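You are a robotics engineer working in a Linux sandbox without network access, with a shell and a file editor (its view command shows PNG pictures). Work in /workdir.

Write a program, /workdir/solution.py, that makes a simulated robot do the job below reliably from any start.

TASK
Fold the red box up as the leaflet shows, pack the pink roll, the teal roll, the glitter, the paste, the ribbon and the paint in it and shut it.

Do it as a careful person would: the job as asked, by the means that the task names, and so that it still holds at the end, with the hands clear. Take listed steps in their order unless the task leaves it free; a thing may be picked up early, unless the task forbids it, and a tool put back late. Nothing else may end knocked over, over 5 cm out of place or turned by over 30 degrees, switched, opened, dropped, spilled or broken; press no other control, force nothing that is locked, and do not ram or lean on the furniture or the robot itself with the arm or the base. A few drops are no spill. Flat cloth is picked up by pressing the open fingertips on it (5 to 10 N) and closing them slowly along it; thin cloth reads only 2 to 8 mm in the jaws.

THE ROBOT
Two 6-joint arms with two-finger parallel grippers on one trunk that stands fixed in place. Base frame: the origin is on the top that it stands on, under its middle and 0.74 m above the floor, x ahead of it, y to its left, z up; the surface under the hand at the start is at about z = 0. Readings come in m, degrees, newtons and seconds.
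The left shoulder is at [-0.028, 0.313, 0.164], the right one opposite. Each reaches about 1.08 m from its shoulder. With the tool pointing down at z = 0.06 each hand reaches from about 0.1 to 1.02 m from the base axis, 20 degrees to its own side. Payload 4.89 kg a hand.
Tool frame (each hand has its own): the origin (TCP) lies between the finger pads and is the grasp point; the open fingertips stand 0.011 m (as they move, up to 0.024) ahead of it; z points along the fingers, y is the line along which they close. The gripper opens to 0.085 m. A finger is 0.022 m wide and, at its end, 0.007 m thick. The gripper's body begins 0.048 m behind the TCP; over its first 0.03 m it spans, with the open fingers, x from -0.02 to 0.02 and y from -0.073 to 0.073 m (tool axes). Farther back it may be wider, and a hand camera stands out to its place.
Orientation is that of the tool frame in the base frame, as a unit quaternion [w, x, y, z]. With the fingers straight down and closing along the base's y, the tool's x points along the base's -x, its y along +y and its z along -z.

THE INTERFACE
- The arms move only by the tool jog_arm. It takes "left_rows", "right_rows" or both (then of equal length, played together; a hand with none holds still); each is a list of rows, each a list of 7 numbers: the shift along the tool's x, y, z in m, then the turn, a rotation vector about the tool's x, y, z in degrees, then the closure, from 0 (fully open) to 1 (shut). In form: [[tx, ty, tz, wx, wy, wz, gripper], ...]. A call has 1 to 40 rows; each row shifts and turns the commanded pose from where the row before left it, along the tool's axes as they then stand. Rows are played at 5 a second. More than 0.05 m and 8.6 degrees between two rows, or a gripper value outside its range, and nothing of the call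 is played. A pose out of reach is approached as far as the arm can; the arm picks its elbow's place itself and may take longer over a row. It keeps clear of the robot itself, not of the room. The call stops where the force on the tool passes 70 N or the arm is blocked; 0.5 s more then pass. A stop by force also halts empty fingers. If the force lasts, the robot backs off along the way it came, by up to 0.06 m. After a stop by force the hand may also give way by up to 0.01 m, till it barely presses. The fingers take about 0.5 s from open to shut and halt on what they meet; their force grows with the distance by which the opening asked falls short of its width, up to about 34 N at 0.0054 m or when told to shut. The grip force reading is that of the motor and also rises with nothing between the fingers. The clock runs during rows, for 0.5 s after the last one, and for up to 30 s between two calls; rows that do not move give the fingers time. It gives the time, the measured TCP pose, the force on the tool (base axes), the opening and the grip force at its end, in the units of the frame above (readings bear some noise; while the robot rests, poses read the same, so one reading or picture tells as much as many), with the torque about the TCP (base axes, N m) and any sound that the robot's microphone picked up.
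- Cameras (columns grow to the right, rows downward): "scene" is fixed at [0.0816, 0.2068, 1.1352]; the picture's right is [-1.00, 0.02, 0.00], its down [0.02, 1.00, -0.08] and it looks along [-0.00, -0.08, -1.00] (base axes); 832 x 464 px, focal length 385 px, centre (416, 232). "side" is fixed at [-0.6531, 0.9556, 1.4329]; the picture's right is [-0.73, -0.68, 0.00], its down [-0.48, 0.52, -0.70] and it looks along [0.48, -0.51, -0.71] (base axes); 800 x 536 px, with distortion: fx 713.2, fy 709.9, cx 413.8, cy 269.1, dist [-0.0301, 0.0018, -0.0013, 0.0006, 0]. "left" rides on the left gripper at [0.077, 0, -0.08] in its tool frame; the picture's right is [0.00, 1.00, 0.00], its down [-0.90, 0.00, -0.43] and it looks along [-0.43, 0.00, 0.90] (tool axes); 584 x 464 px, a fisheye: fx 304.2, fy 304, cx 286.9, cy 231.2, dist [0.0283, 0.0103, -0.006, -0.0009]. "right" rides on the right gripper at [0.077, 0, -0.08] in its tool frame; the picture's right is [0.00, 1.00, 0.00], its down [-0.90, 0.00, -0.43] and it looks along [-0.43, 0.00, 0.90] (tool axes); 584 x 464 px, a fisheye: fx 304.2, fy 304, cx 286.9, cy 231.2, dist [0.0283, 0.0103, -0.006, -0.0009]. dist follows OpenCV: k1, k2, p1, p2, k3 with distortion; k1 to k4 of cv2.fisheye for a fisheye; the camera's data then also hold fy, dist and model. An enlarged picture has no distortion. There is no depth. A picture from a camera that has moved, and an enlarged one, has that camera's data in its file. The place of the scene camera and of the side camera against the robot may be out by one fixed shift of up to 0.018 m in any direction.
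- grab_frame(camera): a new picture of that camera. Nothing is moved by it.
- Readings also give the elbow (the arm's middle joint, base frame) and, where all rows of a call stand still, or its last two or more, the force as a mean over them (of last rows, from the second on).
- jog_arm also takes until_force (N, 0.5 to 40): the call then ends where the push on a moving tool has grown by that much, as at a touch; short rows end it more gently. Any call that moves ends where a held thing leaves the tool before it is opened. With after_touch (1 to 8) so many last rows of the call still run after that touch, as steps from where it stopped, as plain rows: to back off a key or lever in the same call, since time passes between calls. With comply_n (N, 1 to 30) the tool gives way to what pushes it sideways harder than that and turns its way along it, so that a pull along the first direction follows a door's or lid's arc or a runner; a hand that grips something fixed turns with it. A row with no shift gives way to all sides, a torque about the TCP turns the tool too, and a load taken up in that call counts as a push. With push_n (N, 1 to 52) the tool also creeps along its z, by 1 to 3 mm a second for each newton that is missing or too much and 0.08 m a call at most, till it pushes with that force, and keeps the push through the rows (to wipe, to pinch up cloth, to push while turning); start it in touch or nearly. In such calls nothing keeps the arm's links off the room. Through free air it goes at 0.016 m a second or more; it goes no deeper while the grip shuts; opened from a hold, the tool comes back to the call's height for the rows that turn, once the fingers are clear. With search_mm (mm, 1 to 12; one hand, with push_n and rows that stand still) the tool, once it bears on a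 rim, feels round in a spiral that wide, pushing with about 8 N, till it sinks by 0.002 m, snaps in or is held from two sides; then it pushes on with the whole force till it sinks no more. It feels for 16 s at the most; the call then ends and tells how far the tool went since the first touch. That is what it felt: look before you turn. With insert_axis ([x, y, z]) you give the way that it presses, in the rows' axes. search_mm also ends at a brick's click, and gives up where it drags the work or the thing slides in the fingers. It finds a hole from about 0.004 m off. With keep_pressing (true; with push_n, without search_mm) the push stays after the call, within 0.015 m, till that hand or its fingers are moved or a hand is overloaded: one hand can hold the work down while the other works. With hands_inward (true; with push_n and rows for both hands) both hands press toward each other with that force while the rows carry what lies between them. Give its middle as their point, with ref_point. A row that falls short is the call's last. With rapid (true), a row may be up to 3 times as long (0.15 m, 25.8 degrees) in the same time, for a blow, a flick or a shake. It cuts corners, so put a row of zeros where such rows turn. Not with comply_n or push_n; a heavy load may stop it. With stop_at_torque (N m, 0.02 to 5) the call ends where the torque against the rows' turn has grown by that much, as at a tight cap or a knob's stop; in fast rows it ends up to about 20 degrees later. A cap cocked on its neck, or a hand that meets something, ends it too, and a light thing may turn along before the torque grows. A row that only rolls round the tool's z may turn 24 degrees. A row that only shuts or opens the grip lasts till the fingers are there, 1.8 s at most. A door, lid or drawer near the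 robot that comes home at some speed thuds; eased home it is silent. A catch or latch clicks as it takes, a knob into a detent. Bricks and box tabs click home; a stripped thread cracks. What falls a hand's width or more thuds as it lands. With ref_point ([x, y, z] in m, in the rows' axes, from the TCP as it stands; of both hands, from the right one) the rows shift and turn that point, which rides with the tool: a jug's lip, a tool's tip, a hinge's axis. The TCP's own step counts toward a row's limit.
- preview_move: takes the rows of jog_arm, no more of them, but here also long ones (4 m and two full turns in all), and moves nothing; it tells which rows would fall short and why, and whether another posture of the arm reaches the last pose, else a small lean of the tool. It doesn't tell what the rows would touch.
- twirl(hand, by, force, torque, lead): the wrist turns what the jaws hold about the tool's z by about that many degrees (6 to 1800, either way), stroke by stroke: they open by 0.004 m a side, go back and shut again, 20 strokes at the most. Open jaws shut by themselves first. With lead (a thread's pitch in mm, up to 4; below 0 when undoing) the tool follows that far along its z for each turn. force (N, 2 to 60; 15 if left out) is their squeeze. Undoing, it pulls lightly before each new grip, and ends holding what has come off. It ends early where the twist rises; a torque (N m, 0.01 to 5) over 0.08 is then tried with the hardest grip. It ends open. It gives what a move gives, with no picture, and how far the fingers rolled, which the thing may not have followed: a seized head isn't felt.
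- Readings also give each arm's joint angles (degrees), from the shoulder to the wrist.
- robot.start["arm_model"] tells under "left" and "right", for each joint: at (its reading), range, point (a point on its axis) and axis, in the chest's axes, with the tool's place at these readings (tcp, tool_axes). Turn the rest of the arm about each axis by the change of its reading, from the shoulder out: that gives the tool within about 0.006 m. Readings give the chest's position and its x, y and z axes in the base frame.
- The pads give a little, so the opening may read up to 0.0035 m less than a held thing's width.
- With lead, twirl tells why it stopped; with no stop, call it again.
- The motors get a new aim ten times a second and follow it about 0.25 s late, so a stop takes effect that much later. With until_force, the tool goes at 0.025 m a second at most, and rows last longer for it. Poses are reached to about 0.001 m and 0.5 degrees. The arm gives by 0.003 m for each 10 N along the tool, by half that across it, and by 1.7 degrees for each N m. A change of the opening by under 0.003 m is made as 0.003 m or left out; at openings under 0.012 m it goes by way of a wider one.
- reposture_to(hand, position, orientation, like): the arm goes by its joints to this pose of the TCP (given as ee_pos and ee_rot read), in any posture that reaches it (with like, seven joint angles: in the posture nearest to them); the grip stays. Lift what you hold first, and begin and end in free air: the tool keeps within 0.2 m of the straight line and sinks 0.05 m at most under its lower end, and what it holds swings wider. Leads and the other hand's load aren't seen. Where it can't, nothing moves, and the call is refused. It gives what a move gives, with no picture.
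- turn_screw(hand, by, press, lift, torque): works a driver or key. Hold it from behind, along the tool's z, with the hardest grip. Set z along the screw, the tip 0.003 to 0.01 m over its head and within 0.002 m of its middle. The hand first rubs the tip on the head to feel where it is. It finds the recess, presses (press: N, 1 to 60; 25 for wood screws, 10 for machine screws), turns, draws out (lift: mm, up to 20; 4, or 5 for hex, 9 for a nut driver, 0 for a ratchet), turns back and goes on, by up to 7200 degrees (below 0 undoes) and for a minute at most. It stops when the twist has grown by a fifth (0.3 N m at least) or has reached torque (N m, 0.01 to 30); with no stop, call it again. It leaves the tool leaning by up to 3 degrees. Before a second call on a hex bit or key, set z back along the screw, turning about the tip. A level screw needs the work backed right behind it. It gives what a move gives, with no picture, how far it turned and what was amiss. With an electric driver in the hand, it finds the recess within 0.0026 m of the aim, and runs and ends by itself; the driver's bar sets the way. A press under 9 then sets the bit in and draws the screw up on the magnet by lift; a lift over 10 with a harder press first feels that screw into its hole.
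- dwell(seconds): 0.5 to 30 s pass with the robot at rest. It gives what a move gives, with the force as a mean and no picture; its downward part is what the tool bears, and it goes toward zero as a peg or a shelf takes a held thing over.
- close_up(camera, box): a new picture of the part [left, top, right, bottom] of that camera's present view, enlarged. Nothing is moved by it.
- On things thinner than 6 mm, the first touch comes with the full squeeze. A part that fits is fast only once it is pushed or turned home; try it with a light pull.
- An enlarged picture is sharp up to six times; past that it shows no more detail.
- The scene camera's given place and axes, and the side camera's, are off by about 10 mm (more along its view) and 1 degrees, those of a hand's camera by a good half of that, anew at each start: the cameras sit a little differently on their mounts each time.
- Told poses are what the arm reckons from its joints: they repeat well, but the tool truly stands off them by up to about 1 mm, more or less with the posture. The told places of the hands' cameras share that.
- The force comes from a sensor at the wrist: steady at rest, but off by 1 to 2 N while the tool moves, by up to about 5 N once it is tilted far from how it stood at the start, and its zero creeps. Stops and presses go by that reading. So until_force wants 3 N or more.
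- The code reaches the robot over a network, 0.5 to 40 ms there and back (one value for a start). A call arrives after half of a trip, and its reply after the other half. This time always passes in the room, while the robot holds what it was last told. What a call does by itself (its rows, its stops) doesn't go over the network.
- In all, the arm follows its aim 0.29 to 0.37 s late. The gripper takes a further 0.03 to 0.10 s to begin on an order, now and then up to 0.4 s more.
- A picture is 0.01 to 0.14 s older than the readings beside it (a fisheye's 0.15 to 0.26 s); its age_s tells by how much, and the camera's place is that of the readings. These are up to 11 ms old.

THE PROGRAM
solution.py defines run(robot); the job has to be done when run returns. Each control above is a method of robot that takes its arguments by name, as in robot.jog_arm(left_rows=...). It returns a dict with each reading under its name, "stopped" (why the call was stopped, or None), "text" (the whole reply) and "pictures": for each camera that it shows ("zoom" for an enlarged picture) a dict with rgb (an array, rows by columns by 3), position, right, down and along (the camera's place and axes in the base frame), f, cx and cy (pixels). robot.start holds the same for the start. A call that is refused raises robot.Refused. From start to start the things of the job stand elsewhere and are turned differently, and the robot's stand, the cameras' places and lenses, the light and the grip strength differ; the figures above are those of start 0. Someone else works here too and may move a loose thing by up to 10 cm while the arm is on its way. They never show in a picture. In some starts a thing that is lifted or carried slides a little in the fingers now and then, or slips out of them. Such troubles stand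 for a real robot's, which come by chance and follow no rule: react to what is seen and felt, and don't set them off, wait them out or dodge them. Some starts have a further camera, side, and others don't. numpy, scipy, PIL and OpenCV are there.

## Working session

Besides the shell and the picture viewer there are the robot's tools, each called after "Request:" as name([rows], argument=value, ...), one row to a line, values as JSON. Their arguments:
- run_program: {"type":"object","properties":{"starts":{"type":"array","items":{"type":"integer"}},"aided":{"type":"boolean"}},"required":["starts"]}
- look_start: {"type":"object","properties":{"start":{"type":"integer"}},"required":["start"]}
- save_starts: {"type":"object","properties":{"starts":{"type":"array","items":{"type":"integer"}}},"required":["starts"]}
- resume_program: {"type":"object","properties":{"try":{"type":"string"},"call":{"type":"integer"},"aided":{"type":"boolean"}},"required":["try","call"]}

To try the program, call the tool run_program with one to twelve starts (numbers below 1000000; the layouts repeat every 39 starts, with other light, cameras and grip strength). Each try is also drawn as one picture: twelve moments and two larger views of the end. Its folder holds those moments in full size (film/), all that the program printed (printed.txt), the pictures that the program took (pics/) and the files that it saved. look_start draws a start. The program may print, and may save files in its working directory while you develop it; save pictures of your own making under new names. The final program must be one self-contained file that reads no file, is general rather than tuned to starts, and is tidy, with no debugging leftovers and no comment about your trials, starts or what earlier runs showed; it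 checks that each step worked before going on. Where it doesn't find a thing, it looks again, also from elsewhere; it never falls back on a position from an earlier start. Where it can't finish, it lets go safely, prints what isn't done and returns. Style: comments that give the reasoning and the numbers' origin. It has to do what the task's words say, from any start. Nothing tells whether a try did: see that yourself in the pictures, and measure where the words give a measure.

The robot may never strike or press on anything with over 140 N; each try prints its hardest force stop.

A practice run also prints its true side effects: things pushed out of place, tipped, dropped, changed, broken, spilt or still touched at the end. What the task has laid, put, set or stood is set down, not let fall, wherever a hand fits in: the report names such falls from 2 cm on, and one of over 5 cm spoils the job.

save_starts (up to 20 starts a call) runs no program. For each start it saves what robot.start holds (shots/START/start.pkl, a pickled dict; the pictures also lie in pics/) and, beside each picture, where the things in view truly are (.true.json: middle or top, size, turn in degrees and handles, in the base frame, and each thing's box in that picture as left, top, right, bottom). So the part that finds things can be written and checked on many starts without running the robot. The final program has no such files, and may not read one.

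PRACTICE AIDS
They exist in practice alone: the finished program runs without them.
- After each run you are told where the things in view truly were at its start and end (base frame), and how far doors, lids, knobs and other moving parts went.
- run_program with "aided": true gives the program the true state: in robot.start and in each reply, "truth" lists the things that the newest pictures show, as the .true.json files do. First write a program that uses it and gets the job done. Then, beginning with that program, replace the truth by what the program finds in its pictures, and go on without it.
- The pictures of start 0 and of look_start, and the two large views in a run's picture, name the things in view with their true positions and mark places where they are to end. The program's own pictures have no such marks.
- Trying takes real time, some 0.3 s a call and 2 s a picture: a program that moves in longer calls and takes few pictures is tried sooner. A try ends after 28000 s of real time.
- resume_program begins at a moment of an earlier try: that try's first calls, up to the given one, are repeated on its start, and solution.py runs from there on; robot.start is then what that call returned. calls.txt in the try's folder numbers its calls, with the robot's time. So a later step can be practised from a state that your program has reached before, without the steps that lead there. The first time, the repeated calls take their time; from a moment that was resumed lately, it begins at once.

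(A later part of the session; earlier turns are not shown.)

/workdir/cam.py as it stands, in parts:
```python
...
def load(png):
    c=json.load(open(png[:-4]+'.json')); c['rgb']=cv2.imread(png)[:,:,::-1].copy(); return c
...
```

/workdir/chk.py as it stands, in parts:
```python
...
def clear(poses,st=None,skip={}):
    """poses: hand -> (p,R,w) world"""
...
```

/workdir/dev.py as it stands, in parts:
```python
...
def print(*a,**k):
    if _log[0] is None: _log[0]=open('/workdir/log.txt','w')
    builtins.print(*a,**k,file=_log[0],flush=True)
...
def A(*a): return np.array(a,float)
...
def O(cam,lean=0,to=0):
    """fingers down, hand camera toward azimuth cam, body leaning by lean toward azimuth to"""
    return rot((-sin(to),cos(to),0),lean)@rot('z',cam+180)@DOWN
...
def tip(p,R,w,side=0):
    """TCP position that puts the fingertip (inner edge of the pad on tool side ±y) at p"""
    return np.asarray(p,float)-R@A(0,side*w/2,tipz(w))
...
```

```bash
cd /workdir; cat dev.py; cat steps.py
```

```text
"""dev rig v2: everything in mm, keys in the box frame"""
import numpy as np, builtins, pickle
from scipy.spatial.transform import Rotation as Rot
import kin
np.set_printoptions(precision=1,suppress=True,linewidth=170)
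_log=[None]
def print(*a,**k):
    if _log[0] is None: _log[0]=open('/workdir/log.txt','w')
    builtins.print(*a,**k,file=_log[0],flush=True)
DOWN=np.diag([-1.,1,-1]); Z=np.array([0,0,1.])
def fm(v): return '('+' '.join('%.1f'%x for x in v)+')'
def A(*a): return np.array(a,float)
def unit(v): v=np.asarray(v,float); return v/np.linalg.norm(v)
def sin(a): return np.sin(np.radians(a))
def cos(a): return np.cos(np.radians(a))
def rot(ax,deg):
    ax={'x':(1,0,0),'y':(0,1,0),'z':(0,0,1)}.get(ax) if isinstance(ax,str) else ax
    return Rot.from_rotvec(unit(ax)*np.radians(deg)).as_matrix()
def O(cam,lean=0,to=0):
    """fingers down, hand camera toward azimuth cam, body leaning by lean toward azimuth to"""
    return rot((-sin(to),cos(to),0),lean)@rot('z',cam+180)@DOWN
def tipz(w): return 23.9-57.15+np.sqrt(57.15**2-(w/2-5)**2)
SHORT={'red box right side':'Rs','red box left side':'Ls','red box right back ear':'Rb','red box left back ear':'Lb','red box right front ear':'Rf','red box left front ear':'Lf','red box front wall':'F','red box wall top':'T','red box inner wall':'I','red box back wall':'B','red box lid':'Lid','red box lid flap':'Fl','red box right lid wing':'Rw','red box left lid wing':'Lw'}
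OTHER={'left':'right','right':'left'}
def split(h,R):
    """lean (rotation vector, deg) and camera azimuth within the wrist's range"""
    ax=np.cross(-Z,R[:,2]); n=np.linalg.norm(ax); lean=ax/max(n,1e-9)*np.degrees(np.arctan2(n,-R[2,2]))
    x=Rot.from_rotvec(-np.radians(lean)).apply(R[:,0]); lo=-50 if h=='left' else -310
    return np.r_[lean[:2],(np.degrees(np.arctan2(x[1],x[0]))-lo)%360+lo]
def join(a): return Rot.from_rotvec(np.radians([a[0],a[1],0])).as_matrix()@O(a[2])
class Near(Exception): pass
class Rig:
    def __init__(s,robot,start=1):
        s.robot=robot
        if 'left_ee_pos' not in robot.start or 'left_grip_width' not in robot.start: s.r=robot.dwell(seconds=0.5)
        else: s.r=robot.start
        s.cams=pickle.load(open(f'/workdir/shots/{start}/start.pkl','rb'))['pictures']
        s.cmd={}; s.w={}; s.truth={}; s.c=np.zeros(3); s.B=np.eye(3); s.n=0; s.limit=-5
        for h in OTHER:
            s.sync(h); s.w[h]=float(np.clip(s.r[h+'_grip_width']*1000,0,85))
            if s.w[h]<2: s.w[h]=0.
        s.note(robot.start)
    def note(s,r):
        s.seen=set()
        for t in r.get('truth') or []: s.truth[t['name']]=t; s.seen.add(t['name'])
    def meas(s,h):
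        q=s.r[h+'_ee_rot']; return np.array(s.r[h+'_ee_pos'])*1000,Rot.from_quat([q[1],q[2],q[3],q[0]]).as_matrix()
    def sync(s,h): s.cmd[h]=s.meas(h)
    def local(s,h,cmd=True):
        p,R=s.cmd[h] if cmd else s.meas(h); return s.B.T@(p-s.c),s.B.T@R
    def check(s,paths,n):
        worst=(1,'')
        for i in sorted(set(range(0,n,2))|{n-1}):
            ks={h:kin.ik(h,*(lambda k:(k[0]/1000,k[1]))(paths[h][i] if h in paths else s.cmd[h])) for h in s.cmd}
            if any(k is None for k in ks.values()): raise Near('no IK')
            for h in paths:
                d=kin.room(ks[h][1]); worst=min(worst,(d[0],h+' '+d[1]),((157-ks[h][0][2])/200+0.008,h+' elbow'),((172-abs(ks[h][0][5]))/500+0.008,h+' q6'))
            worst=min(worst,kin.between(ks['left'][1],ks['right'][1]))
        if worst[0]<0.008: print('  near %.0f %s'%(worst[0]*1000,worst[1]))
        if worst[0]*1000<s.limit: raise Near(worst[1])
    def play(s,paths,**kw):
        n=max(len(v) for v in paths.values())
        paths={h:list(v)+[v[-1]]*(n-len(v)) for h,v in paths.items()}
        s.check(paths,n)
        for a in range(0,n,40):
            args={}
            for h,v in paths.items():
                p0,R0=s.cmd[h]; rows=[]
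                for p,R,w in v[a:a+40]:
                    rows.append([*map(float,R0.T@(p-p0)/1000),*map(float,np.degrees(Rot.from_matrix(R0.T@R).as_rotvec())),float(1-w/85)])
                    p0,R0=p,R
                args[h+'_rows']=rows; s.cmd[h]=(p0,R0); s.w[h]=w
            s.r=s.robot.jog_arm(**args,**kw); s.n+=1
            ex=[l for l in s.r['text'].split('head pan')[-1].split('\n')[1:] if 'stops so far' not in l and not l.startswith('stopped in') and l.strip()]
            if ex: print('  NOTE',' / '.join(ex)[:200])
            if s.r['stopped'] or 'push_n' in kw:
                for h in (s.cmd if 'limit' in (s.r['stopped'] or '') else paths): s.sync(h)
                if s.r['stopped']:
                    print('  STOP',s.r['stopped'][:90]); return False
        return True
    def line(s,h,keys,step):
        """keys: (p,R,w,step) in the box frame; None keeps"""
        p0,R0=s.cmd[h]; w0=s.w[h]; out=[]
        for k in keys:
            k=tuple(k)+(None,)*(4-len(k))
            p1=p0 if k[0] is None else s.c+s.B@np.asarray(k[0],float); R1=R0 if k[1] is None else s.B@k[1]; w1=w0 if k[2] is None else k[2]
            a0,a1=split(h,R0),split(h,R1)
            if np.trace(R0.T@R1)>2.5: a1[2]=a0[2]+(a1[2]-a0[2]+180)%360-180
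            n=int(max(1,np.ceil(np.linalg.norm(p1-p0)/(k[3] or step)-1e-6),np.ceil((np.linalg.norm((a1-a0)[:2])+abs(a1-a0)[2])/8)))
            for i in range(1,n+1): out.append((p0+(p1-p0)*i/n,join(a0+(a1-a0)*i/n),w1))
            p0,R0,w0=p1,R1,w1
        return out
    def go(s,h,*keys,step=30,**kw): return s.play({h:s.line(h,keys,step)},**kw)
    def go2(s,ks,step=30,**kw): return s.play({h:s.line(h,k,step) for h,k in ks.items()},**kw)
    def by(s,h,d,step=30,rest=0,**kw): return s.go(h,(s.local(h)[0]+d,),*[(None,)]*rest,step=step,**kw)
    def F(s,h): return s.B.T@np.array(s.r[h+'_wrist_force'])
    def P(s,h): return s.local(h,False)[0]
    def say(s,tag,hs=('left','right')):
        print(tag,'t=%.0f'%s.r['time'],' | '.join('%s p%s F%s w%.1f'%(h[0],fm(s.P(h)),fm(s.F(h)),s.r[h+'_grip_width']*1000) for h in hs))
    def look(s,cam='scene',at=None,size=250,tag=''):
        if at is None or cam in OTHER: x=s.robot.grab_frame(camera=cam)
        else:
            c=s.cams[cam]; d=(s.c+s.B@np.asarray(at,float))/1000-c['position']; z=d@c['along']; u=c['cx']+c['f']*(d@c['right'])/z; v=c['cy']+c['f']*(d@c['down'])/z; w=c['f']*size/1000/z/2
            H,W=c['rgb'].shape[:2]; hh=w*H/W
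            x=s.robot.close_up(camera=cam,box=[int(max(0,u-w)),int(max(0,v-hh)),int(min(W,u+w)),int(min(H,v+hh))])
        s.note(x); s.tell(tag); return x
    def ang(s,k): return next(t['now'] for n,t in s.truth.items() if SHORT.get(n)==k)
    def tell(s,tag=''):
        b=s.truth.get('red box')
        print('  T',tag,('box %s %s tilt %s'%(b['centre'],b['yaw']+90,b['tilt']) if 'red box' in s.seen else ''),' '.join('%s=%.0f'%(SHORT.get(n,n),t['now']) for n,t in s.truth.items() if n in s.seen and 'now' in t and abs(t['now'])>0.5))
    def frame(s,yaw_near=None):
        """box frame from the truth: all pivots of base hinges give a finer fit than the rounded yaw"""
        b=s.truth['red box']; s.c=A(*b['centre'][:2],0)*1000; s.B=rot('z',b['yaw']+90)
    def world(s): s.c=np.zeros(3); s.B=np.eye(3)
def tip(p,R,w,side=0):
    """TCP position that puts the fingertip (inner edge of the pad on tool side ±y) at p"""
    return np.asarray(p,float)-R@A(0,side*w/2,tipz(w))
def press(g,h,force,d=-Z,k=3.0,tol=None,most=8):
    """push along d by force feedback"""
    f0=g.F(h) if h not in g.__dict__.setdefault('zero',{}) else g.zero[h]
    tol=tol or max(1,0.12*force); f=0
    for i in range(most):
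        g.by(h,d*float(np.clip((force-f)/k,-3,7)),step=3,rest=2); f=-(g.F(h)-f0)@d
        if abs(f-force)<tol: break
    return f
from dev import *
PIV={'Ls':(0,86.4),'Rs':(0,-86.4),'F':(-71.5,0),'B':(71.5,0)}
def find(g,cams=('left','right','scene')):
    for c in cams:
        g.look(c)
        if 'red box' in g.seen: break
    b=g.truth['red box']; a=[(0,0)]; w=[b['centre'][:2]]
    for n in g.seen:
        k=SHORT.get(n)
        if k in PIV: a.append(PIV[k]); w.append(g.truth[n]['pivot'][:2])
    a=np.array(a,float); w=np.array(w)*1000; da,dw=a-a.mean(0),w-w.mean(0); y0=np.radians(b['yaw']+90)
    k=60.**2; yaw=np.degrees(np.arctan2((da[:,0]*dw[:,1]-da[:,1]*dw[:,0]).sum()+k*np.sin(y0),(da*dw).sum()+k*np.cos(y0)))
    g.B=rot('z',yaw); g.c=A(*(w.mean(0)-g.B[:2,:2]@a.mean(0)),0); g.yaw=yaw
def home(g):
    c,B=g.c,g.B; g.world()
    g.go2({'left':[(A(250,110,170),O(180),0)],'right':[(A(410,-140,170),O(0),0)]}); g.c,g.B=c,B
def drag(g,goal=(288,57,-15)):
    spots={'left':A(40,0,0),'right':A(220,0,0)}; Rs={'left':O(150),'right':O(-60)}
    g.go2({h:[(tip(spots[h]+A(0,0,70),Rs[h],0),Rs[h],0)] for h in spots})
    g.go2({h:[(tip(spots[h]+A(0,0,5),Rs[h],0),)] for h in spots},step=15)
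    for h in spots: press(g,h,13)
    g.say('pressed')
    for i in range(5):
        find(g); dc=g.B.T@(A(goal[0],goal[1],0)-g.c); dy=goal[2]-g.yaw; print('err',dc,dy)
        if np.linalg.norm(dc)<4 and abs(dy)<2: break
        if i==0: dc=dc*0.5; dy*=0.3
        ks={}
        for h in spots:
            p,R=g.local(h); d=(dc+(rot('z',dy)-np.eye(3))@p)/0.8; ks[h]=(p,d)
        n=int(np.ceil(max(np.linalg.norm(d) for p,d in ks.values())/4))
        g.go2({h:[(p+d*(j+1)/n,) for j in range(n)] for h,(p,d) in ks.items()}); g.say('dragged')
    g.go2({h:[(g.local(h)[0]+A(0,0,8),None,None,4),(g.local(h)[0]+A(0,0,90),)] for h in spots})
def hold(g,h,at,R,force=22):
    g.go(h,(tip(A(*at,100),R,0),R,0)); g.go(h,(tip(A(*at,9),R,0),),step=20); f=press(g,h,force); g.say('hold',[h])
def unhold(g,h):
    p,R=g.local(h); g.go(h,(p+A(0,0,12),None,None,4),(p+A(0,0,100),)); g.sync(h)
def az(d): return np.degrees(np.arctan2(d[1],d[0]))
def lift(g,h,out,hinge,reach,push=10,inward=False):
    """closed peg, its narrow side against the edge. returns the function that places its pushing corner"""
    R=O(az(out)+180*inward,1.5,az(out)+180)
    pad=lambda r,z: hinge+out*r+Z*z-R@A(11 if inward else -11,0,tipz(0))
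    g.go(h,(pad(reach+3,100),R,0)); g.go(h,(pad(reach+3,4),),step=20)
    f0=g.F(h); g.go(h,(pad(reach+3,-2),),(None,),(None,),step=2); f=(g.F(h)-f0)[2]; zt=g.P(h)[2]-pad(0,0)[2]; print('  table %.1f force %.1f'%(zt,f))
    z0=zt-0.8; r=reach-push/6
    g.go(h,(pad(reach+3,z0),),(pad(r,z0),),(None,),(None,),step=1.5)
    for i in range(6):
        f=(g.F(h)-f0)@out; print('  edge %.1f'%r,fm(g.F(h)-f0),fm(g.P(h)-pad(0,0)))
        if f>push*0.85: break
        r-=np.clip((push-f)/5,0.4,1.5); g.go(h,(pad(r,z0),),(None,),(None,))
    return pad,r,z0,zt
def side(g,s,peak=140):
    h='left' if s>0 else 'right'; o=OTHER[h]
    hold(g,o,(45*s,-20*s),O(0,20,0) if s>0 else O(150,20,150))
    out=A(0,s,0); pad,r,z0,zt=lift(g,h,out,A(-54 if s>0 else 35,86.4*s,0),51.1,12)
    L=50.5
    g.go(h,*[(pad(r-L+L*cos(a)+1.2*sin(a),z0+(L-1.5)*sin(a)),) for a in np.r_[3,7:56:6]]); g.say('arc'); g.look(h)
    face=lambda a,r: pad(r*cos(a)+1.5*sin(a),zt+1.5+r*sin(a)-1.5*cos(a))
    g.go(h,(pad(15,zt+37),),*[(face(a,38),) for a in np.linspace(90,peak,7)],(None,),step=5); g.say('over'); g.look(h)
    g.robot.dwell(seconds=12)
    g.go(h,*[(face(a,38),) for a in np.linspace(peak,90,4)],(pad(25,42),),(pad(25,110),),step=10); g.look(h)
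    unhold(g,o)
def ear(g,a,s,peak=145,wait=8):
    h='left' if a<0 else 'right'; S=rot('x',-s*13); R=O(90 if a<0 else -90)
    def peg(phi,z,gap=0,r=36):
        d=S@A(a*cos(phi),-s*sin(phi),0); n=S@A(a*sin(phi),s*cos(phi),0)
        return tip(A(68.3*a,86.4*s,1.5)+S@Z*z+r*d+(11*abs(n@R[:,0])+13*abs(n@R[:,1])+1.5+gap+max(0,-30*n[2]))*n,R,0)
    g.go(h,(peg(0,20,7)+Z*85,R,0)); g.go(h,(peg(0,20,7),),step=20)
    g.go(h,*[(peg(p,20),) for p in np.linspace(0,peak,19)],(None,)); g.say('ear %d'%peak); g.look(h); g.robot.dwell(seconds=wait)
    g.go(h,*[(peg(p,20),) for p in np.linspace(peak,60,8)],(peg(60,20)+Z*85,)); g.look(h)
def ears(g):
    for a,s in((-1,1),(-1,-1),(1,-1),(1,1)):
        if a<0: 
            if s>0: hold(g,'right',(45,0),O(0,20,0))
        elif s<0:
            unhold(g,'right'); g.go('left',(A(-60,0,130),)); find(g); hold(g,'left',(-25,0),O(150,20,170))
        ear(g,a,s); g.say('MARK ear')
    unhold(g,'left')
def peg(g,h,out,hinge,reach,inward,push=5.5):
    R=O(az(out)+180*inward,1.5,az(out)+180)
    pad=lambda r,z: hinge+out*r+Z*z-R@A(11 if inward else -11,0,tipz(0))
    g.go(h,(pad(reach+3,110),R,0)); g.go(h,(pad(reach+3,4),),(None,),(None,),step=20)
    f0=g.F(h); g.go(h,(pad(reach+3,-2),),(None,),(None,),step=2); f=(g.F(h)-f0)[2]; zt=g.P(h)[2]-pad(0,0)[2]; print('  table %.1f force %.1f'%(zt,f))
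    z0=-2+(f-3)/3.2; r=reach+0.5
    g.go(h,(pad(reach+3,z0),),(pad(r,z0),),(None,),(None,),step=1.5)
    for i in range(8):
        f=(g.F(h)-f0)@out; edge=(g.P(h)-pad(0,0))@out; print('  edge %.1f'%r,fm(g.F(h)-f0),fm(g.P(h)-pad(0,0)))
        if f>push: break
        r-=0.8; g.go(h,(pad(r,z0),),(None,),(None,))
    return pad,edge,r,z0,zt
def front_up(g):
    h='left'; hold(g,'right',(35,0),O(0,22,0))
    pad,L,r,z0,zt=peg(g,h,A(-1,0,0),A(-71.5,-10,0),106.5,True)
    at=lambda a: (lambda c: pad(c*cos(a),z0+c*sin(a)))(L-np.interp(a,[0,10,20,25],[L-r,L-r+0.5,L-r+1.8,L-r+2.4]))
    for aa in([1,2,3.5,5,7,10],[13,16,19,22]):
        g.go(h,*[(at(a),) for a in aa],(None,),(None,)); g.say('arc %d'%aa[-1],[h]); g.look(h)
    g.robot.dwell(seconds=10); g.look(h)
    g.go(h,*[(at(a),) for a in(18,14,10,6)],(pad(L+3,6),),(pad(L+3,z0+0.5),),(None,)); g.look(h)
    e=3.5
    at=lambda a: (lambda c: pad(c*cos(a),zt-e+c*sin(a)))(L-np.interp(a,[2,10,20,40,70],[1.3,1.7,3,4,4]))
    for aa in([2,2,3.5,5,7,10],[13,16,20],[24,28,32,36,40],[45,50,55,60,65,70]):
        g.go(h,*[(at(a),) for a in aa],(None,),(None,)); g.say('arc %d'%aa[-1],[h]); g.look(h)
    g.go(h,(pad(15,82),),(pad(-3,76),),step=5); g.say('up'); g.look(h); g.robot.dwell(seconds=5)
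    g.go(h,(pad(65,70),),(pad(65,120),),step=10); g.look(h); g.say('MARK front up')
def roll(g):
    h='left'; R=O(90); v=5
    inner=lambda u,z,w: A(u-w/2,v,z+tipz(w))      # pad-side tip corner of the inner finger
    g.go(h,(inner(-140,120,0),R,0)); g.go(h,(inner(-140,72,0),))
    g.go(h,*[(inner(u,z,0),) for u,z in[(-100,72),(-76,74),(-62,72)]],step=6); g.say('over1'); g.look(h)
    g.go(h,*[(inner(u,z,0),) for u,z in[(-50,66),(-43,56)]],step=4); g.say('over2'); g.look(h); g.look('side',(-60,0,40),200)
    g.go(h,*[(inner(-43,56,w),None,w) for w in(8,16,24,32,40,44)],(None,)); g.say('opened'); g.look(h)
    g.go(h,(inner(-43,40,44),),step=4); g.say('caught'); g.look(h)
    g.go(h,(inner(-43,34,36),None,36),(inner(-43,22,36),),step=4); g.say('down'); g.look(h); g.look('side',(-60,0,40),200)
    for w,z in((28,18),(21,15),(15,12)):
        g.go(h,(inner(-75+w,z,w),None,w),(None,),(None,)); g.say('close'); g.look(h)
    g.go(h,(inner(-73+9.3,11,9.3),None,0),(None,),(None,)); g.say('shut'); g.look(h)
    g.go(h,(None,None,30),(None,),(None,)); g.look(h); g.by(h,A(0,0,100)); g.look(h); g.say('MARK rolled')
```

```bash
cd /workdir; cat half2.py; cat solution.py; cat kin.py; cat chk.py; cat dry.py; cat tv.py
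```

```text
from steps import *
from chk import *
def state(g,st=None):
    find(g); st=dict(st or TRAY); st.update(x=g.c[0],y=g.c[1],yaw=g.yaw); g.world(); return st
def angles(g,st): st.update(B=52.5 if st.get('B',0)>30 else -2)
def back(p,d): return (p[0]-p[1][:,2]*d,p[1],p[2])
def wd(p,w): return (p[0],p[1],w)
def sweep(st,n,**to):
    a={k:st.get(k,0) for k in to}; out=[dict(st,**{k:a[k]+(to[k]-a[k])*i/n for k in to}) for i in range(1,n+1)]; st.update(to); return out
HOLD=lambda s: wd(front(s,0,O(90)),0)
def take(g,st):
    p=HOLD(st); g.go('left',wd(back(p,55),30)); g.go('left',wd(p,30),step=15); g.go('left',wd(p,0),(None,),(None,)); g.say('took')
def wing(st,s,w=0): return wd(grip(st,'Lw' if s>0 else 'Rw',(222,s*115),(1,0),22,1,3),w)
def fold_wing(g,st,s,top=147):
    n='Lw' if s>0 else 'Rw'
    g.go('right',*[wing(x,s) for x in sweep(st,12,**{n:top*0.6})]); g.say('half'); g.look('right')
    g.go('right',*[wing(x,s) for x in sweep(st,9,**{n:top})],(None,)); g.say('top'); g.look('right'); g.look('side',A(st['x']+60,st['y'],120),400); g.robot.dwell(seconds=5)
    g.go('right',*[wing(x,s) for x in sweep(st,8,**{n:88})]); g.go('right',wing(st,s,14),(None,)); g.go('right',back(wing(st,s,14),60),step=15); g.look('right'); g.say('MARK wing')
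def raise_back(g,st):
    g.go('left',*[HOLD(x) for x in sweep(st,6,pitch=24)],(None,)); g.say('pitched'); angles(g,st)
    g.go('right',(A(430,-150,170),O(-60),30)); g.go('right',back(wing(st,-1,30),50)); g.go('right',wing(st,-1,30),step=15); g.go('right',wing(st,-1),(None,),(None,)); g.say('pinched'); g.look('right')
    xs=sweep(st,6,pitch=0,B=26,Lid=0); g.go2({'left':[HOLD(x) for x in xs],'right':[wing(x,-1) for x in xs]}); g.say('level')
    g.go('right',*[wing(x,-1) for x in sweep(st,10,B=90)],(None,)); g.say('upright'); g.look('right'); g.robot.dwell(seconds=5)
    g.go('right',*[wing(x,-1) for x in sweep(st,4,B=65)])
def carry(g,st,x,y,yaw):
    g.go('left',*[HOLD(s) for s in sweep(st,1,z=3)+sweep(st,12,x=x,y=y,yaw=yaw)+sweep(st,1,z=0)],(None,)); g.say('carried')
def left_wing(g,st):
    angles(g,st)
    g.go('right',back(wing(st,1,30),60)); g.go('right',wing(st,1,30),step=15); g.go('right',wing(st,1),(None,),(None,)); g.say('pinched'); g.look('right')
    g.go('right',*[wing(x,1) for x in sweep(st,2,B=66,Lid=0)]); fold_wing(g,st,1)
def flapg(st,w=0): return wd(grip(st,'Fl',(277,-20),(0,1),60,1,3),w)
def fold_flap(g,st,top=128):
    angles(g,st); st.update(Fl=-11,Lid=2)
    g.go('right',(g.local('right')[0]+A(0,-40,40),None,30)); g.go('right',back(flapg(st,30),40)); g.go('right',flapg(st,30),step=15); g.go('right',flapg(st),(None,),(None,)); g.say('pinched'); g.look('right')
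    g.go('right',*[flapg(x) for x in sweep(st,14,Fl=top,B=24,Lid=0)],(None,)); g.say('top'); g.look('right'); g.robot.dwell(seconds=5)
    g.go('right',*[flapg(x) for x in sweep(st,8,Fl=76,B=52)]); g.go('right',flapg(st,16),(None,)); g.go('right',back(flapg(st,16),45),step=15); g.look('right'); g.say('MARK flap')
import sys; sys.path.insert(0,'/workdir')
from half2 import *
def run(robot):
    g=Rig(robot); g.limit=-5; g.w['left']=0; st=dict(TRAY,x=251,y=69,yaw=-85,B=53,Rw=85)
    left_wing(g,st); fold_flap(g,st); g.look('side',A(st['x']+60,st['y'],100),400)
import numpy as np
from scipy.spatial.transform import Rotation as Rot
# UR5e pair, mirrored. Work in "right arm" space; left arm mirrored in y.
M=np.diag([1.,-1,1])
L1,L2,OFF,D5,D6=0.425,0.392,0.134,0.1,0.242
BASE=np.array([0.06,-0.42,0.164])
def ik(h,p,R):
    """returns joint angles (6, deg) and the points of the arm; None if unreachable"""
    p=np.asarray(p,float)
    if h=='left': p=M@p; R=M@R@M
    z=R[:,2]; w=p-D6*z-BASE; d=np.hypot(w[0],w[1])
    if d<OFF+1e-4: return None
    q1=np.arctan2(w[1],w[0])-np.arcsin(OFF/d)
    f=np.array([np.cos(q1),np.sin(q1),0]); n=np.array([-f[1],f[0],0]); up=np.array([0,0,1.])
    a=np.cross(z,n); s5=np.linalg.norm(a); a/=s5      # from wrist 2 joint toward tool axis
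    w1=w-D5*a-OFF*n; r,hh=w1@f,w1[2]; D=np.hypot(r,hh)
    c=(D*D-L1*L1-L2*L2)/(2*L1*L2)
    if abs(c)>1: return None
    q3=np.arccos(c); q2=np.arctan2(r,hh)-np.arctan2(L2*np.sin(q3),L1+L2*np.cos(q3))
    el=L1*(np.sin(q2)*f+np.cos(q2)*up)
    pitch=np.arctan2(a@f,a@up)
    q4=np.pi/2-(pitch-q2-q3-np.pi/2+np.pi/2)*1.0
    q4=np.degrees(q2+q3-pitch)+90
    q5=np.degrees(np.arctan2(s5,(z@n)))
    x=R[:,0]; q6=np.degrees(np.arctan2(np.cross(-a,x)@z,-a@x))
    q=np.array([np.degrees(q1),np.degrees(q2),np.degrees(q3),q4,q5,q6])
    B=BASE
    caps=[('base',B-[0,0,0.164],B+[0,0,0.02],0.065),('sh',B+0.04*n,B+0.16*n,0.06),('up',B+0.138*n,B+el+0.138*n,0.055),
          ('el',B+el+0.01*n,B+el+0.16*n,0.062),('fore',B+el+0.007*n,B+w1+0.007*n,0.042),
          ('w1',B+w1-0.015*n,B+w1+0.127*n,0.043),('w2',B+w1+OFF*n-0.015*a,B+w,0.043),('w3',B+w-0.015*z,B+w+0.1*z,0.043),
          ('body',p-0.14*z,p-0.085*z,0.04),('kn',p-0.065*z-0.045*R[:,1],p-0.065*z+0.045*R[:,1],0.02),
          ('cam',p-0.088*z+0.04*x,p-0.088*z+0.08*x,0.02)]
    if h=='left': caps=[(nm,M@u,M@v,r) for nm,u,v,r in caps]
    return q,caps
def segdist(p1,q1,p2,q2):
    d1,d2,r=q1-p1,q2-p2,p1-p2; a,e,f=d1@d1+1e-12,d2@d2+1e-12,d2@r; c=d1@r; b=d1@d2; den=a*e-b*b
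    s=np.clip((b*f-c*e)/den,0,1) if den>1e-12 else 0.
    t=(b*s+f)/e
    if t<0: t=0; s=np.clip(-c/a,0,1)
    elif t>1: t=1; s=np.clip((b-c)/a,0,1)
    return np.linalg.norm(p1+d1*s-p2-d2*t)
A=lambda *a: np.array(a,float)
POST=[(A(0,0,0),A(0,0,0.05),0.055),(A(-0.03,0,0.1),A(0.05,0,0.1),0.04),(A(0,0,0.1),A(-0.1,0,0.8),0.035)]
def boxdist(P,lo,hi): return np.linalg.norm(np.maximum(0,np.maximum(lo-P,P-hi)),axis=-1).min()
def leafdist(P):
    # wedge: face from (0.33,z0) to (0.46,0.27), back to 0.54; y>0.20
    dy=np.maximum(0,0.20-P[:,1]); n1=A(-0.27,0.10)/np.hypot(0.27,0.10)
    d=np.maximum.reduce([(P[:,0]-0.32)*n1[0]+P[:,2]*n1[1],P[:,2]-0.275,P[:,0]-0.55,0*dy])
    return np.hypot(d,dy).min()
def room(caps):
    out=[]
    for nm,u,v,r in caps[2:]:
        P=u+np.linspace(0,1,12)[:,None]*(v-u)
        out+=[(P[:,1].min()+0.54-r,nm+'/wallR'),(0.735-P[:,0].max()-r,nm+'/wallF'),(boxdist(P,A(0.52,-0.6,0.47),A(0.8,0.7,0.8))-r,nm+'/shelf'),(leafdist(P)-r,nm+'/leaf')]
        if nm not in('up','kn','body','cam'): out.append((P[:,2].min()-r,nm+'/table'))
        out+=[(segdist(u,v,a,b)-r-rr,nm+'/post') for a,b,rr in POST]
    d=dict((c[0],c) for c in caps)
    for a in('w1','w2','w3','body','cam','kn'):
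        for b in('base','sh','up')+(('fore',) if a in('body','cam','kn') else ()):
            out.append((segdist(*d[a][1:3],*d[b][1:3])-d[a][3]-d[b][3],a+'/own '+b))
    return min(out)
def between(c1,c2):
    return min((segdist(u,v,a,b)-r-rr,n1+'/'+n2) for n1,u,v,r in c1 for n2,a,b,rr in c2)
if __name__=='__main__':
    import pickle
    from lib import pose,rot,DOWN
    np.set_printoptions(precision=3,suppress=True)
    d=pickle.load(open('shots/0/start.pkl','rb'))
    for h in('left','right'):
        q,c=ik(h,*pose(d,h)); print(q,d[h+'_joint angles'],room(c))
    print(ik('left',[0.1605,0.0391,0.0499],rot('y',45)@DOWN)[0],'[37.9, 14.8, 0.0, 123.3, 99.8, 64.4, 29.0]')
    q,c=ik('right',[0.268,-0.1954,0.2585],rot('z',-12)@DOWN); print(q,room(c))
    q,c=ik('left',[0.196,0.2206,0.0389],rot('z',-15)@DOWN); print(q,room(c))
    for h in('left','right'):
        print(h)
        for x in np.arange(0.6,0.0,-0.05):
            print('%.2f'%x,' '.join('%4d'%(room(k[1])[0]*1000) if (k:=ik(h,[x,y,0.04],DOWN)) else '   .' for y in np.arange(0.3,-0.45,-0.05)))
        print('    ',' '.join('%4d'%round(y*100) for y in np.arange(0.3,-0.45,-0.05)))
"""fine hand/panel clearance and whole-arm clearance for planned poses (mm)"""
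from dev import *
import vis
M=vis.Model()
def hand_pts(w):
    t=tipz(w); P=[]
    for s in(1,-1):
        for back,hx,y in((0,11,7),(7,13,8),(20,13,15),(35,13,22),(51,13,31),(70,19,46),(88,19,61)):
            yy=w/2+y if back<=51 else y+(w/2)*(0.28 if back==88 else 0.6)
            P+=[(x,s*q,t-back) for x in(-hx,0,hx) for q in((w/2,yy) if back<51 else (yy/2,yy))]
    P+=[(x,y,-48) for x in(-20,0,20) for y in(-20,0,20)]
    P+=[(42*cos(a),42*sin(a),z) for a in range(0,360,30) for z in(-80,-105,-130,-160)]
    P+=[(x,y,z) for x in(55,75,97) for y in(-20,20) for z in(-68,-105)]
    return np.array(P,float)
def panel_dist(X,fr,skip=()):
    out=[]
    for i,n in enumerate(M.names):
        if n in skip: continue
        x=(X-fr[1][i])@fr[0][i]; poly=np.array(M.P[n][3],float); d=np.roll(poly,-1,0)-poly; L=np.linalg.norm(d,axis=1)+1e-9
        c=(d[:,0]*(x[:,None,1]-poly[:,1])-d[:,1]*(x[:,None,0]-poly[:,0]))/L; ctr=poly.mean(0)
        c*=-np.sign(d[0,0]*(ctr[1]-poly[0,1])-d[0,1]*(ctr[0]-poly[0,0])); e=np.maximum(c.max(1),0)
        out.append((np.hypot(e,x[:,2]).min()-1.5,n))
    return min(out)
def clear(poses,st=None,skip={}):
    """poses: hand -> (p,R,w) world"""
    ks={h:kin.ik(h,p/1000,R) for h,(p,R,w) in poses.items()}
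    if any(k is None for k in ks.values()): return (-99,'IK')
    out=[]
    for h,(q,c) in ks.items():
        d=kin.room(c); out+=[(d[0]*1000,h[0]+' '+d[1]),((157-q[2])*5,h[0]+' elbow'),((q[2]-15)*3,h[0]+' stretch'),((170-abs(q[5]))*2,h[0]+' q6'),((70-abs(q[4]-90))*3,h[0]+' q5')]
        p,R,w=poses[h]; X=hand_pts(w)@R.T+p; out.append((X[48:,2].min()+10,h[0]+' table'))
        if st is not None and h in skip: d=panel_dist(X,M.frames(st),skip[h]); out.append((d[0]+10,h[0]+'/'+d[1]))
    if len(ks)>1: d=kin.between(ks['left'][1],ks['right'][1]); out.append((d[0]*1000,d[1]))
    return min(out)
def grip(st,name,at,along,gam,cam,w):
    """pose of a hand that pinches panel name with its tip at flat point at; tool leans gam from the hinge direction along"""
    i=M.names.index(name); fr=M.frames(st); out=A(*M.P[name][2],0); z=-(cos(gam)*A(*along,0)+sin(gam)*out); y=Z*cam; R=np.c_[np.cross(y,z),y,z]
    return fr[0][i]@(A(*at,0)-z*tipz(w))+fr[1][i],fr[0][i]@R,w
TRAY=dict(Ls=89,Rs=89,Lf=90,Rf=90,Lb=82,Rb=82,F=90,T=85,I=95)
def front(st,v,R,z=18,w=9):
    fr=M.frames(st); return fr[0][0]@(A(-68.3,v,z-1.5)-R[:,2]*tipz(w))+fr[1][0],fr[0][0]@R,w
def floor(st,at,R):
    fr=M.frames(st); return fr[0][0]@tip(A(*at,1.5),R,0)+fr[1][0],fr[0][0]@R,0
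def footprint(st):
    """clearance of the card from board, post and leaflet"""
    fr=M.frames(st); X=[]
    for i,n in enumerate(M.names):
        p=np.array(M.P[n][3],float); q=np.roll(p,-1,0); p=np.concatenate([p+(q-p)*t for t in(0,.25,.5,.75)]); X.append(np.c_[p,0*p[:,0]]@fr[0][i].T+fr[1][i])
    X=np.concatenate(X)
    return min((kin.boxdist(X,A(0,-280,0),A(265,-91,30)),'card/board'),(kin.leafdist(X/1000)*1000,'card/leaf'),(np.hypot(X[:,0],X[:,1]).min()-90,'card/post'))
"""run a dev plan without the simulator: every move is taken as done; prints the tightest clearances"""
import pickle,builtins,numpy as np,dev,kin
from dev import *
class Fake:
    def __init__(s,poses):
        s.start={'time':0,'text':'','stopped':None}
        for h,(p,R) in poses.items():
            q=Rot.from_matrix(R).as_quat(); s.start.update({h+'_ee_pos':p/1000,h+'_ee_rot':[q[3],*q[:3]],h+'_grip_width':0,h+'_wrist_force':[0,0,0]})
    def jog_arm(s,**k): s.start['time']+=0.5+0.2*len(k.get('left_rows') or k['right_rows']); return s.start
    def dwell(s,seconds): s.start['time']+=seconds; return s.start
def rig(poses):
    g=Rig(Fake(poses)); g.limit=-999; g.look=lambda *a,**k:None; g.say=lambda t,*a:dev.print(t,'%.0f'%g.r['time']); return g
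import glob,cam,time,pickle,sys
from p1_base import *
np.set_printoptions(precision=2,suppress=True)
S=pickle.load(open('shots/1/start.pkl','rb'))['pictures']
C={h:Camera(S[h]) for h in HANDS}
def V(f): return View(cam.load(f),C['left' if 'left' in f else 'right'])
def draw(v,shape):
    im=v.lens['rgb'][:,:,::-1].copy()
    for p in v.project(v.outline(shape)[2]): cv2.circle(im,tuple(np.int32(p*8)),8,(0,255,255),-1,cv2.LINE_AA,3)
    for p in v.match(shape,2)[3]: cv2.circle(im,tuple(np.int32(p*8)),8,(0,255,0),-1,cv2.LINE_AA,3)
    return im
def brief(s): return ' '.join('%s=%.1f'%(''.join(w[0] for w in k.split()) if ' ' in k else k,x) for k,x in s.items())
TR={'left side':89,'right side':89,'left front ear':90,'right front ear':90,'left back ear':83,'right back ear':83,'front wall':90,'wall top':84,'inner wall':96}
if __name__=='__main__':
    views=[V(f) for f in sorted(glob.glob('runs/023_start1/pics/*.png'))[1:]]
    t=time.time(); s,n=fit(views,dict(x=290,y=55,yaw=-14),dict(x=50,y=50,yaw=20),list(C.values()),(12,8,4,2.5,2)); print(brief(s),[c.mount for c in C.values()],[c.gain for c in C.values()],time.time()-t)
    pickle.dump({h:C[h].mount for h in C},open('mount1.pkl','wb')); ims=[]
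    for k in(262,265,268,274,279,287):
        v=V(f'runs/030_start1/pics/{k}_right.png'); s={**TR,'x':251,'y':69,'yaw':-85,'right wing':85,'flap':-11}; t=time.time()
        s=scan([v],s,'back wall',range(0,92,3)); s,n=fit([v],s,{'x':3,'y':3,'yaw':2,'back wall':10,'lid':3,'flap':10,'left wing':5,'right wing':10})
        print(k,brief({k:x for k,x in s.items() if k not in TR}),sum(n.values()),'%.1fs'%(time.time()-t)); ims.append(draw(v,s))
    cv2.imwrite('/tmp/m.png',np.vstack([np.hstack(ims[:3]),np.hstack(ims[3:])]))
```

```bash
cd /workdir; ls pics start0/pics runs runs/030_start1 runs/030_start1/film; cat lg.sh at.sh; cat cam.py; cat mont.py; cat shots/1/*scene*.true.json 2>/dev/null | head -c 3000; ls shots/1 shots/1/pics
```

```text
pics:

runs:
003_start1
004_start1
005_start1
006_start1
007_start1
008_start1
009_start1
010_start1
011_start1
012_start1
013_start1
014_start1
015_start1
016_start1
017_start1
018_start1
019_start1
020_start1
021_start1
022_start1
023_start1
024_start1
025_start1
026_start1
027_start1
028_start1
029_start1
030_start1

runs/030_start1:
calls.txt
film
film.png
pics
printed.txt
solution.py

runs/030_start1/film:
00_318s.png
01_335s.png
02_335s.png
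03_354s.png
04_354s.png
05_374s.png
06_374s.png
07_396s.png
08_396s.png
09_422s.png
10_422s.png
11_433s.png

start0/pics:
000_left.json
000_left.png
000_right.json
000_right.png
000_scene.json
000_scene.png
000_side.json
000_side.png
sed 's/box \[/[/; s/ tilt 0//; s/ \(Rb\|Lb\|Lf\|Rf\|F\|T\|I\|Ls\|Rs\)=[0-9]*//g' /workdir/log.txt | cut -c1-200; date
#!/bin/sh
# at.sh run time -> calls near that time
awk -v t=$2 '$2>t-1.5 && $2<t+1.5' runs/$1_start*/calls.txt
import numpy as np,cv2,json,pickle
def project(c,P):
    d=np.asarray(P,float)-np.asarray(c['position']); x=d@np.asarray(c['right']); y=d@np.asarray(c['down']); z=d@np.asarray(c['along'])
    m=c.get('model'); f=c['f']; fy=c.get('fy',f)
    if m=='fisheye':
        r=np.hypot(x,y)+1e-12; t=np.arctan2(r,z); k=c['dist']; td=t*(1+k[0]*t**2+k[1]*t**4+k[2]*t**6+k[3]*t**8)
        a,b=x/r*td,y/r*td
    else:
        z=np.maximum(z,1e-3); a,b=x/z,y/z
        if m=='radial':
            k1,k2,p1,p2,k3=c['dist']; r2=a*a+b*b; s=1+k1*r2+k2*r2**2+k3*r2**3
            a,b=a*s+2*p1*a*b+p2*(r2+2*a*a),b*s+p1*(r2+2*b*b)+2*p2*a*b
    return np.stack([c['cx']+f*a,c['cy']+fy*b],-1)
def load(png):
    c=json.load(open(png[:-4]+'.json')); c['rgb']=cv2.imread(png)[:,:,::-1].copy(); return c
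def rectify(c,x0,x1,y0,y1,z,res,frame=None):
    xs=np.arange(x1,x0,-res); ys=np.arange(y1,y0,-res)
    X,Y=np.meshgrid(xs,ys,indexing='ij'); P=np.stack([X,Y,X*0+z],-1)
    if frame is not None: P=P@frame[1].T+frame[0]
    uv=project(c,P).astype(np.float32)
    return cv2.remap(c['rgb'],uv[...,0],uv[...,1],cv2.INTER_LINEAR)
def grid(im,x1,y1,res,st=0.1):
    im=im[:,:,::-1].copy(); H,W=im.shape[:2]
    for x in np.arange(-1,1.01,st):
        r=int(round((x1-x)/res))
        if 0<=r<H: cv2.line(im,(0,r),(W,r),(0,255,255),1); cv2.putText(im,'%.2f'%x,(2,r-2),0,0.4,(255,0,0),1)
        q=int(round((y1-x)/res))
        if 0<=q<W: cv2.line(im,(q,0),(q,H),(0,255,255),1); cv2.putText(im,'%.2f'%x,(q+2,10),0,0.4,(255,0,0),1)
    return im
import sys,cv2,numpy as np
# usage: mont.py out cols width files...
out=sys.argv[1]; c=int(sys.argv[2]); w=int(sys.argv[3]); fs=sys.argv[4:]
ims=[]
for f in fs:
    i=cv2.imread(f); i=cv2.resize(i,(w,int(i.shape[0]*w/i.shape[1])),interpolation=cv2.INTER_AREA)
    cv2.putText(i,f.split('/')[-1][:-4],(3,14),0,0.45,(0,255,255),1); ims.append(i)
h=max(i.shape[0] for i in ims)
ims=[np.pad(i,((0,h-i.shape[0]),(0,0),(0,0))) for i in ims]
while len(ims)%c: ims.append(ims[0]*0)
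cv2.imwrite(out,np.vstack([np.hstack(ims[i:i+c]) for i in range(0,len(ims),c)]))
shots/1:
pics
start.pkl

shots/1/pics:
000_left.json
000_left.png
000_left.true.json
000_right.json
000_right.png
000_right.true.json
000_scene.json
000_scene.png
000_scene.true.json
000_side.json
000_side.png
000_side.true.json
```

View /workdir/start0/pics/000_side.png

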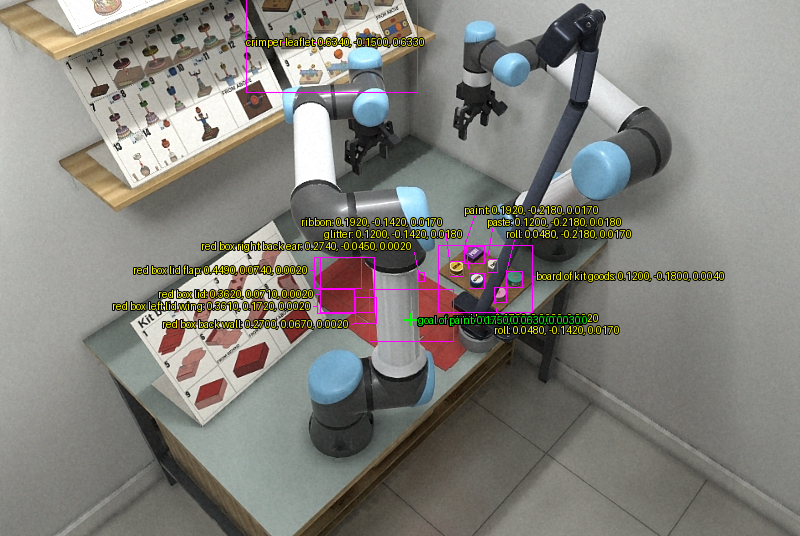

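View /workdir/runs/030_start1/film.png

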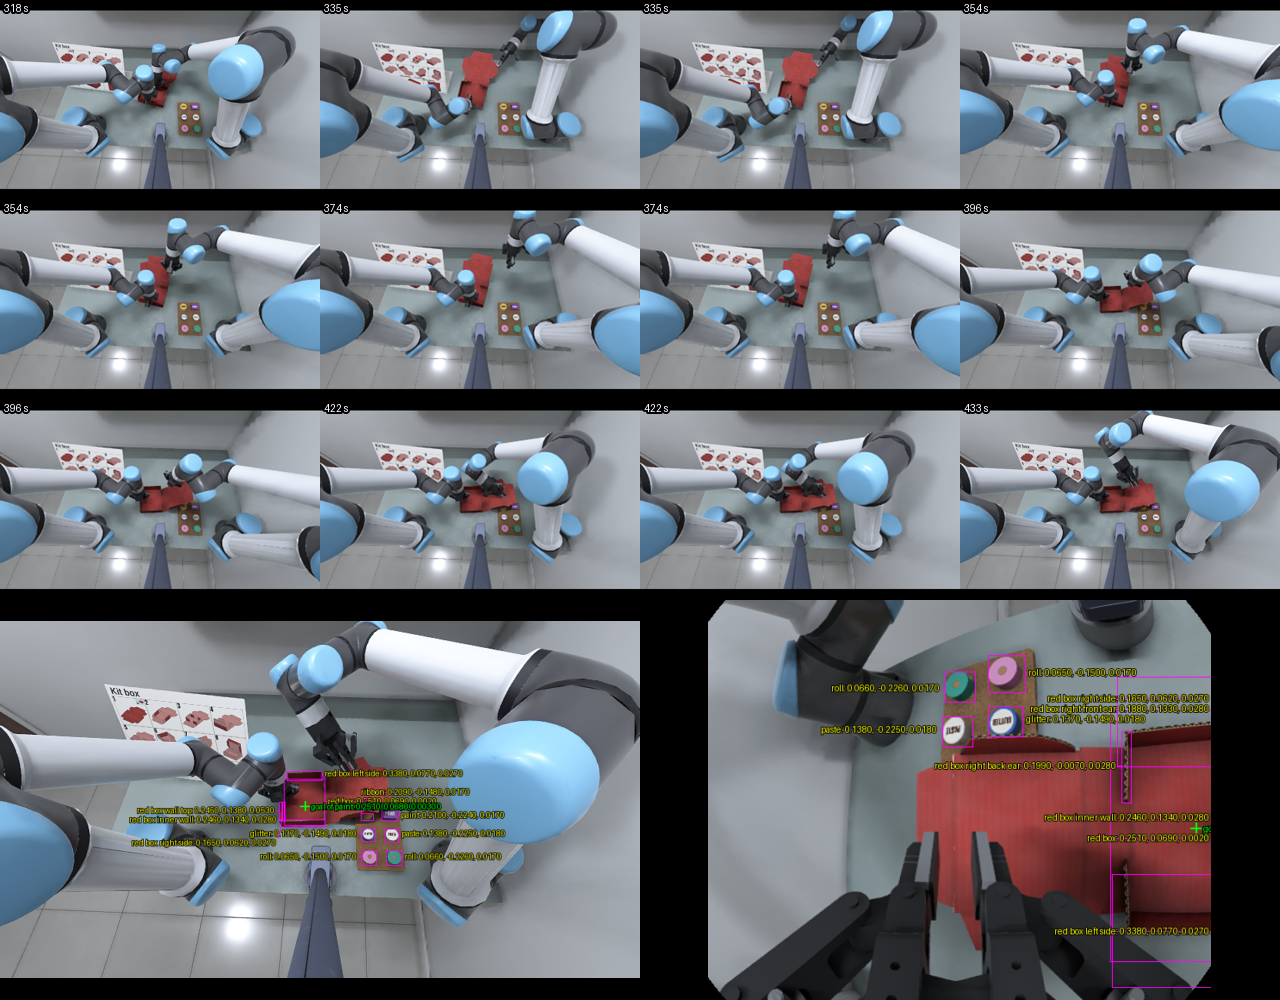

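```bash
cd /workdir; python3 -c "
import json
for t in json.load(open('shots/1/pics/000_scene.true.json')): print(json.dumps(t)[:600])
" | head -50; tail -30 runs/029_start1/calls.txt | cut -c1-150; ls runs/029_start1/pics
```

```text
"time_s"
"things"
184 324.8 s jog_arm
185 326.9 s jog_arm
186 326.9 s grab_frame
187 326.9 s grab_frame
188 326.9 s grab_frame
189 329.4 s jog_arm
190 334.2 s jog_arm
191 335.5 s jog_arm
192 336.9 s jog_arm
193 337.0 s grab_frame
194 338.8 s jog_arm
195 341.7 s jog_arm
196 341.7 s grab_frame
197 347.3 s dwell
198 348.7 s jog_arm
199 354.3 s jog_arm
200 354.3 s grab_frame
201 358.8 s jog_arm
202 358.8 s grab_frame
203 358.9 s close_up
204 364.4 s dwell
205 368.3 s jog_arm
206 369.5 s jog_arm
207 371.0 s jog_arm
208 371.0 s grab_frame
209 374.3 s jog_arm
210 378.2 s jog_arm
211 378.2 s grab_frame
212 378.2 s grab_frame
213 378.3 s grab_frame
224_left.json
224_left.png
230_right.json
230_right.png
231_left.json
231_left.png
232_scene.json
232_scene.png
237_right.json
237_right.png
240_right.json
240_right.png
245_right.json
245_right.png
247_right.json
247_right.png
248_zoom.json
248_zoom.png
254_right.json
254_right.png
257_right.json
257_right.png
258_left.json
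258_left.png
259_scene.json
259_scene.png
```

```bash
cd /workdir; cat runs/023_start1/solution.py; python3 - <<'E'
import json
for t in json.load(open('shots/1/pics/000_scene.true.json'))['things']: print(json.dumps(t)[:420])
E
cat > /tmp/p.py <<'E'
import sys; sys.path.insert(0,'/workdir')
from chk import *
for p in [(50,-140),(50,-220),(120,-140),(120,-220),(190,-140),(190,-220),(30,-120),(30,-240)]:
    for h in('left','right'):
        res=[]
        for cam in range(0,360,30):
            for lean in(-40,-30,-20,-10,0,10,20,30,40):
                R=O(cam,lean,cam); d=min(clear({h:(tip(A(*p,14),R,50)+Z*z,R,50)}) for z in(0,80))
                res.append((round(min(d[0],30)-abs(lean)*0.2),round(d[0]),cam,lean,d[1]))
        res.sort(reverse=True); print(p,h,res[:4])
E
python3 /tmp/p.py
```

```text
import sys; sys.path.insert(0,'/workdir')
from steps import *
def shot(g,h,p,R):
    g.go(h,(p,R,85),(None,),(None,)); g.look(h)
def run(robot):
    g=Rig(robot); find(g)
    g.go('right',(A(220,-200,200),O(-60)))
    for p,c in(((20,-50,190),90),((-10,-10,110),135),((-20,0,190),180),((0,60,190),225),((0,60,130),270)): shot(g,'left',A(*p),O(c))
    g.go('left',(A(-40,60,200),O(180)))
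    g.go('left',(A(-60,130,200),O(150)))
    for p,c in(((200,60,140),-90),((200,0,110),-45),((170,0,140),0),((170,-60,140),45),((170,-60,140),90),((100,-80,100),90)): shot(g,'right',A(*p),O(c))
{"name": "red box", "centre": [0.154, 0.068, 0.002], "size": [0.173, 0.143, 0.003], "yaw": -105.0, "tilt": 0, "foot_top_z": [0.0, 0.003], "box": [350, 236, 432, 303]}
{"name": "roll", "centre": [0.065, -0.15, 0.017], "size": [0.042, 0.042, 0.018], "yaw": -89.0, "tilt": 0, "foot_top_z": [0.008, 0.026], "box": [470, 298, 489, 317]}
{"name": "red box inside", "top": [0.156, 0.067, 0.003], "size": [0.146, 0.106], "yaw": -105.0}
{"name": "roll", "centre": [0.066, -0.226, 0.017], "size": [0.042, 0.042, 0.018], "yaw": -89.0, "tilt": 0, "foot_top_z": [0.008, 0.026], "box": [502, 298, 522, 317]}
{"name": "glitter", "centre": [0.137, -0.149, 0.018], "size": [0.039, 0.039, 0.019], "yaw": -89.0, "tilt": 0, "foot_top_z": [0.008, 0.027], "box": [470, 269, 487, 286]}
{"name": "paste", "centre": [0.138, -0.225, 0.018], "size": [0.039, 0.039, 0.019], "yaw": -89.0, "tilt": 0, "foot_top_z": [0.008, 0.027], "box": [500, 270, 518, 287]}
{"name": "ribbon", "centre": [0.209, -0.148, 0.017], "size": [0.04, 0.04, 0.018], "yaw": -89.0, "tilt": 0, "foot_top_z": [0.008, 0.026], "box": [468, 242, 485, 259]}
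{"name": "paint", "centre": [0.21, -0.224, 0.017], "size": [0.046, 0.034, 0.018], "yaw": -89.0, "tilt": 0, "foot_top_z": [0.008, 0.026], "box": [496, 244, 517, 259]}
{"name": "red box lid flap", "centre": [0.422, -0.003, 0.002], "handles": [[0.435, -0.007, 0.002]], "moves": "turns", "axis": [-0.26, -0.97, 0.0], "pivot": [0.401, 0.002, 0.002], "now": 0.0, "shut_open": [90.0, 0.0], "box": [396, 170, 447, 194]}
{"name": "red box lid", "centre": [0.337, 0.019, 0.002], "moves": "turns", "axis": [-0.26, -0.97, 0.0], "pivot": [0.273, 0.036, 0.002], "now": 0.0, "shut_open": [90.0, 0.0], "box": [378, 180, 449, 236]}
{"name": "red box right lid wing", "centre": [0.314, -0.08, 0.002], "handles": [[0.322, -0.098, 0.002]], "moves": "turns", "axis": [-0.97, 0.26, 0.0], "pivot": [0.316, -0.06, 0.002], "now": 0.0, "shut_open": [90.0, 0.0], "box": [437, 197, 461, 234]}
{"name": "red box left lid wing", "centre": [0.366, 0.116, 0.002], "handles": [[0.382, 0.128, 0.002]], "moves": "turns", "axis": [0.97, -0.26, 0.0], "pivot": [0.358, 0.098, 0.002], "now": 0.0, "shut_open": [90.0, 0.0], "box": [370, 182, 392, 218]}
{"name": "red box back wall", "centre": [0.248, 0.043, 0.002], "moves": "turns", "axis": [-0.26, -0.97, 0.0], "pivot": [0.224, 0.049, 0.002], "now": -0.0, "shut_open": [90.0, 0.0], "box": [370, 219, 437, 253]}
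{"name": "red box right back ear", "centre": [0.219, -0.065, 0.002], "handles": [[0.241, -0.067, 0.002]], "moves": "turns", "axis": [-0.26, -0.97, 0.0], "pivot": [0.191, -0.059, 0.002], "now": 0.0, "shut_open": [90.0, 0.0], "box": [433, 235, 454, 260]}
{"name": "red box left back ear", "centre": [0.277, 0.151, 0.002], "handles": [[0.295, 0.136, 0.002]], "moves": "turns", "axis": [-0.26, -0.97, 0.0], "pivot": [0.249, 0.159, 0.002], "now": 0.0, "shut_open": [90.0, 0.0], "box": [352, 214, 376, 236]}
{"name": "board of kit goods", "centre": [0.137, -0.187, 0.004], "size": [0.15, 0.22, 0.008], "yaw": -89.0, "tilt": 0, "foot_top_z": [0.0, 0.008], "box": [461, 238, 527, 325]}
```

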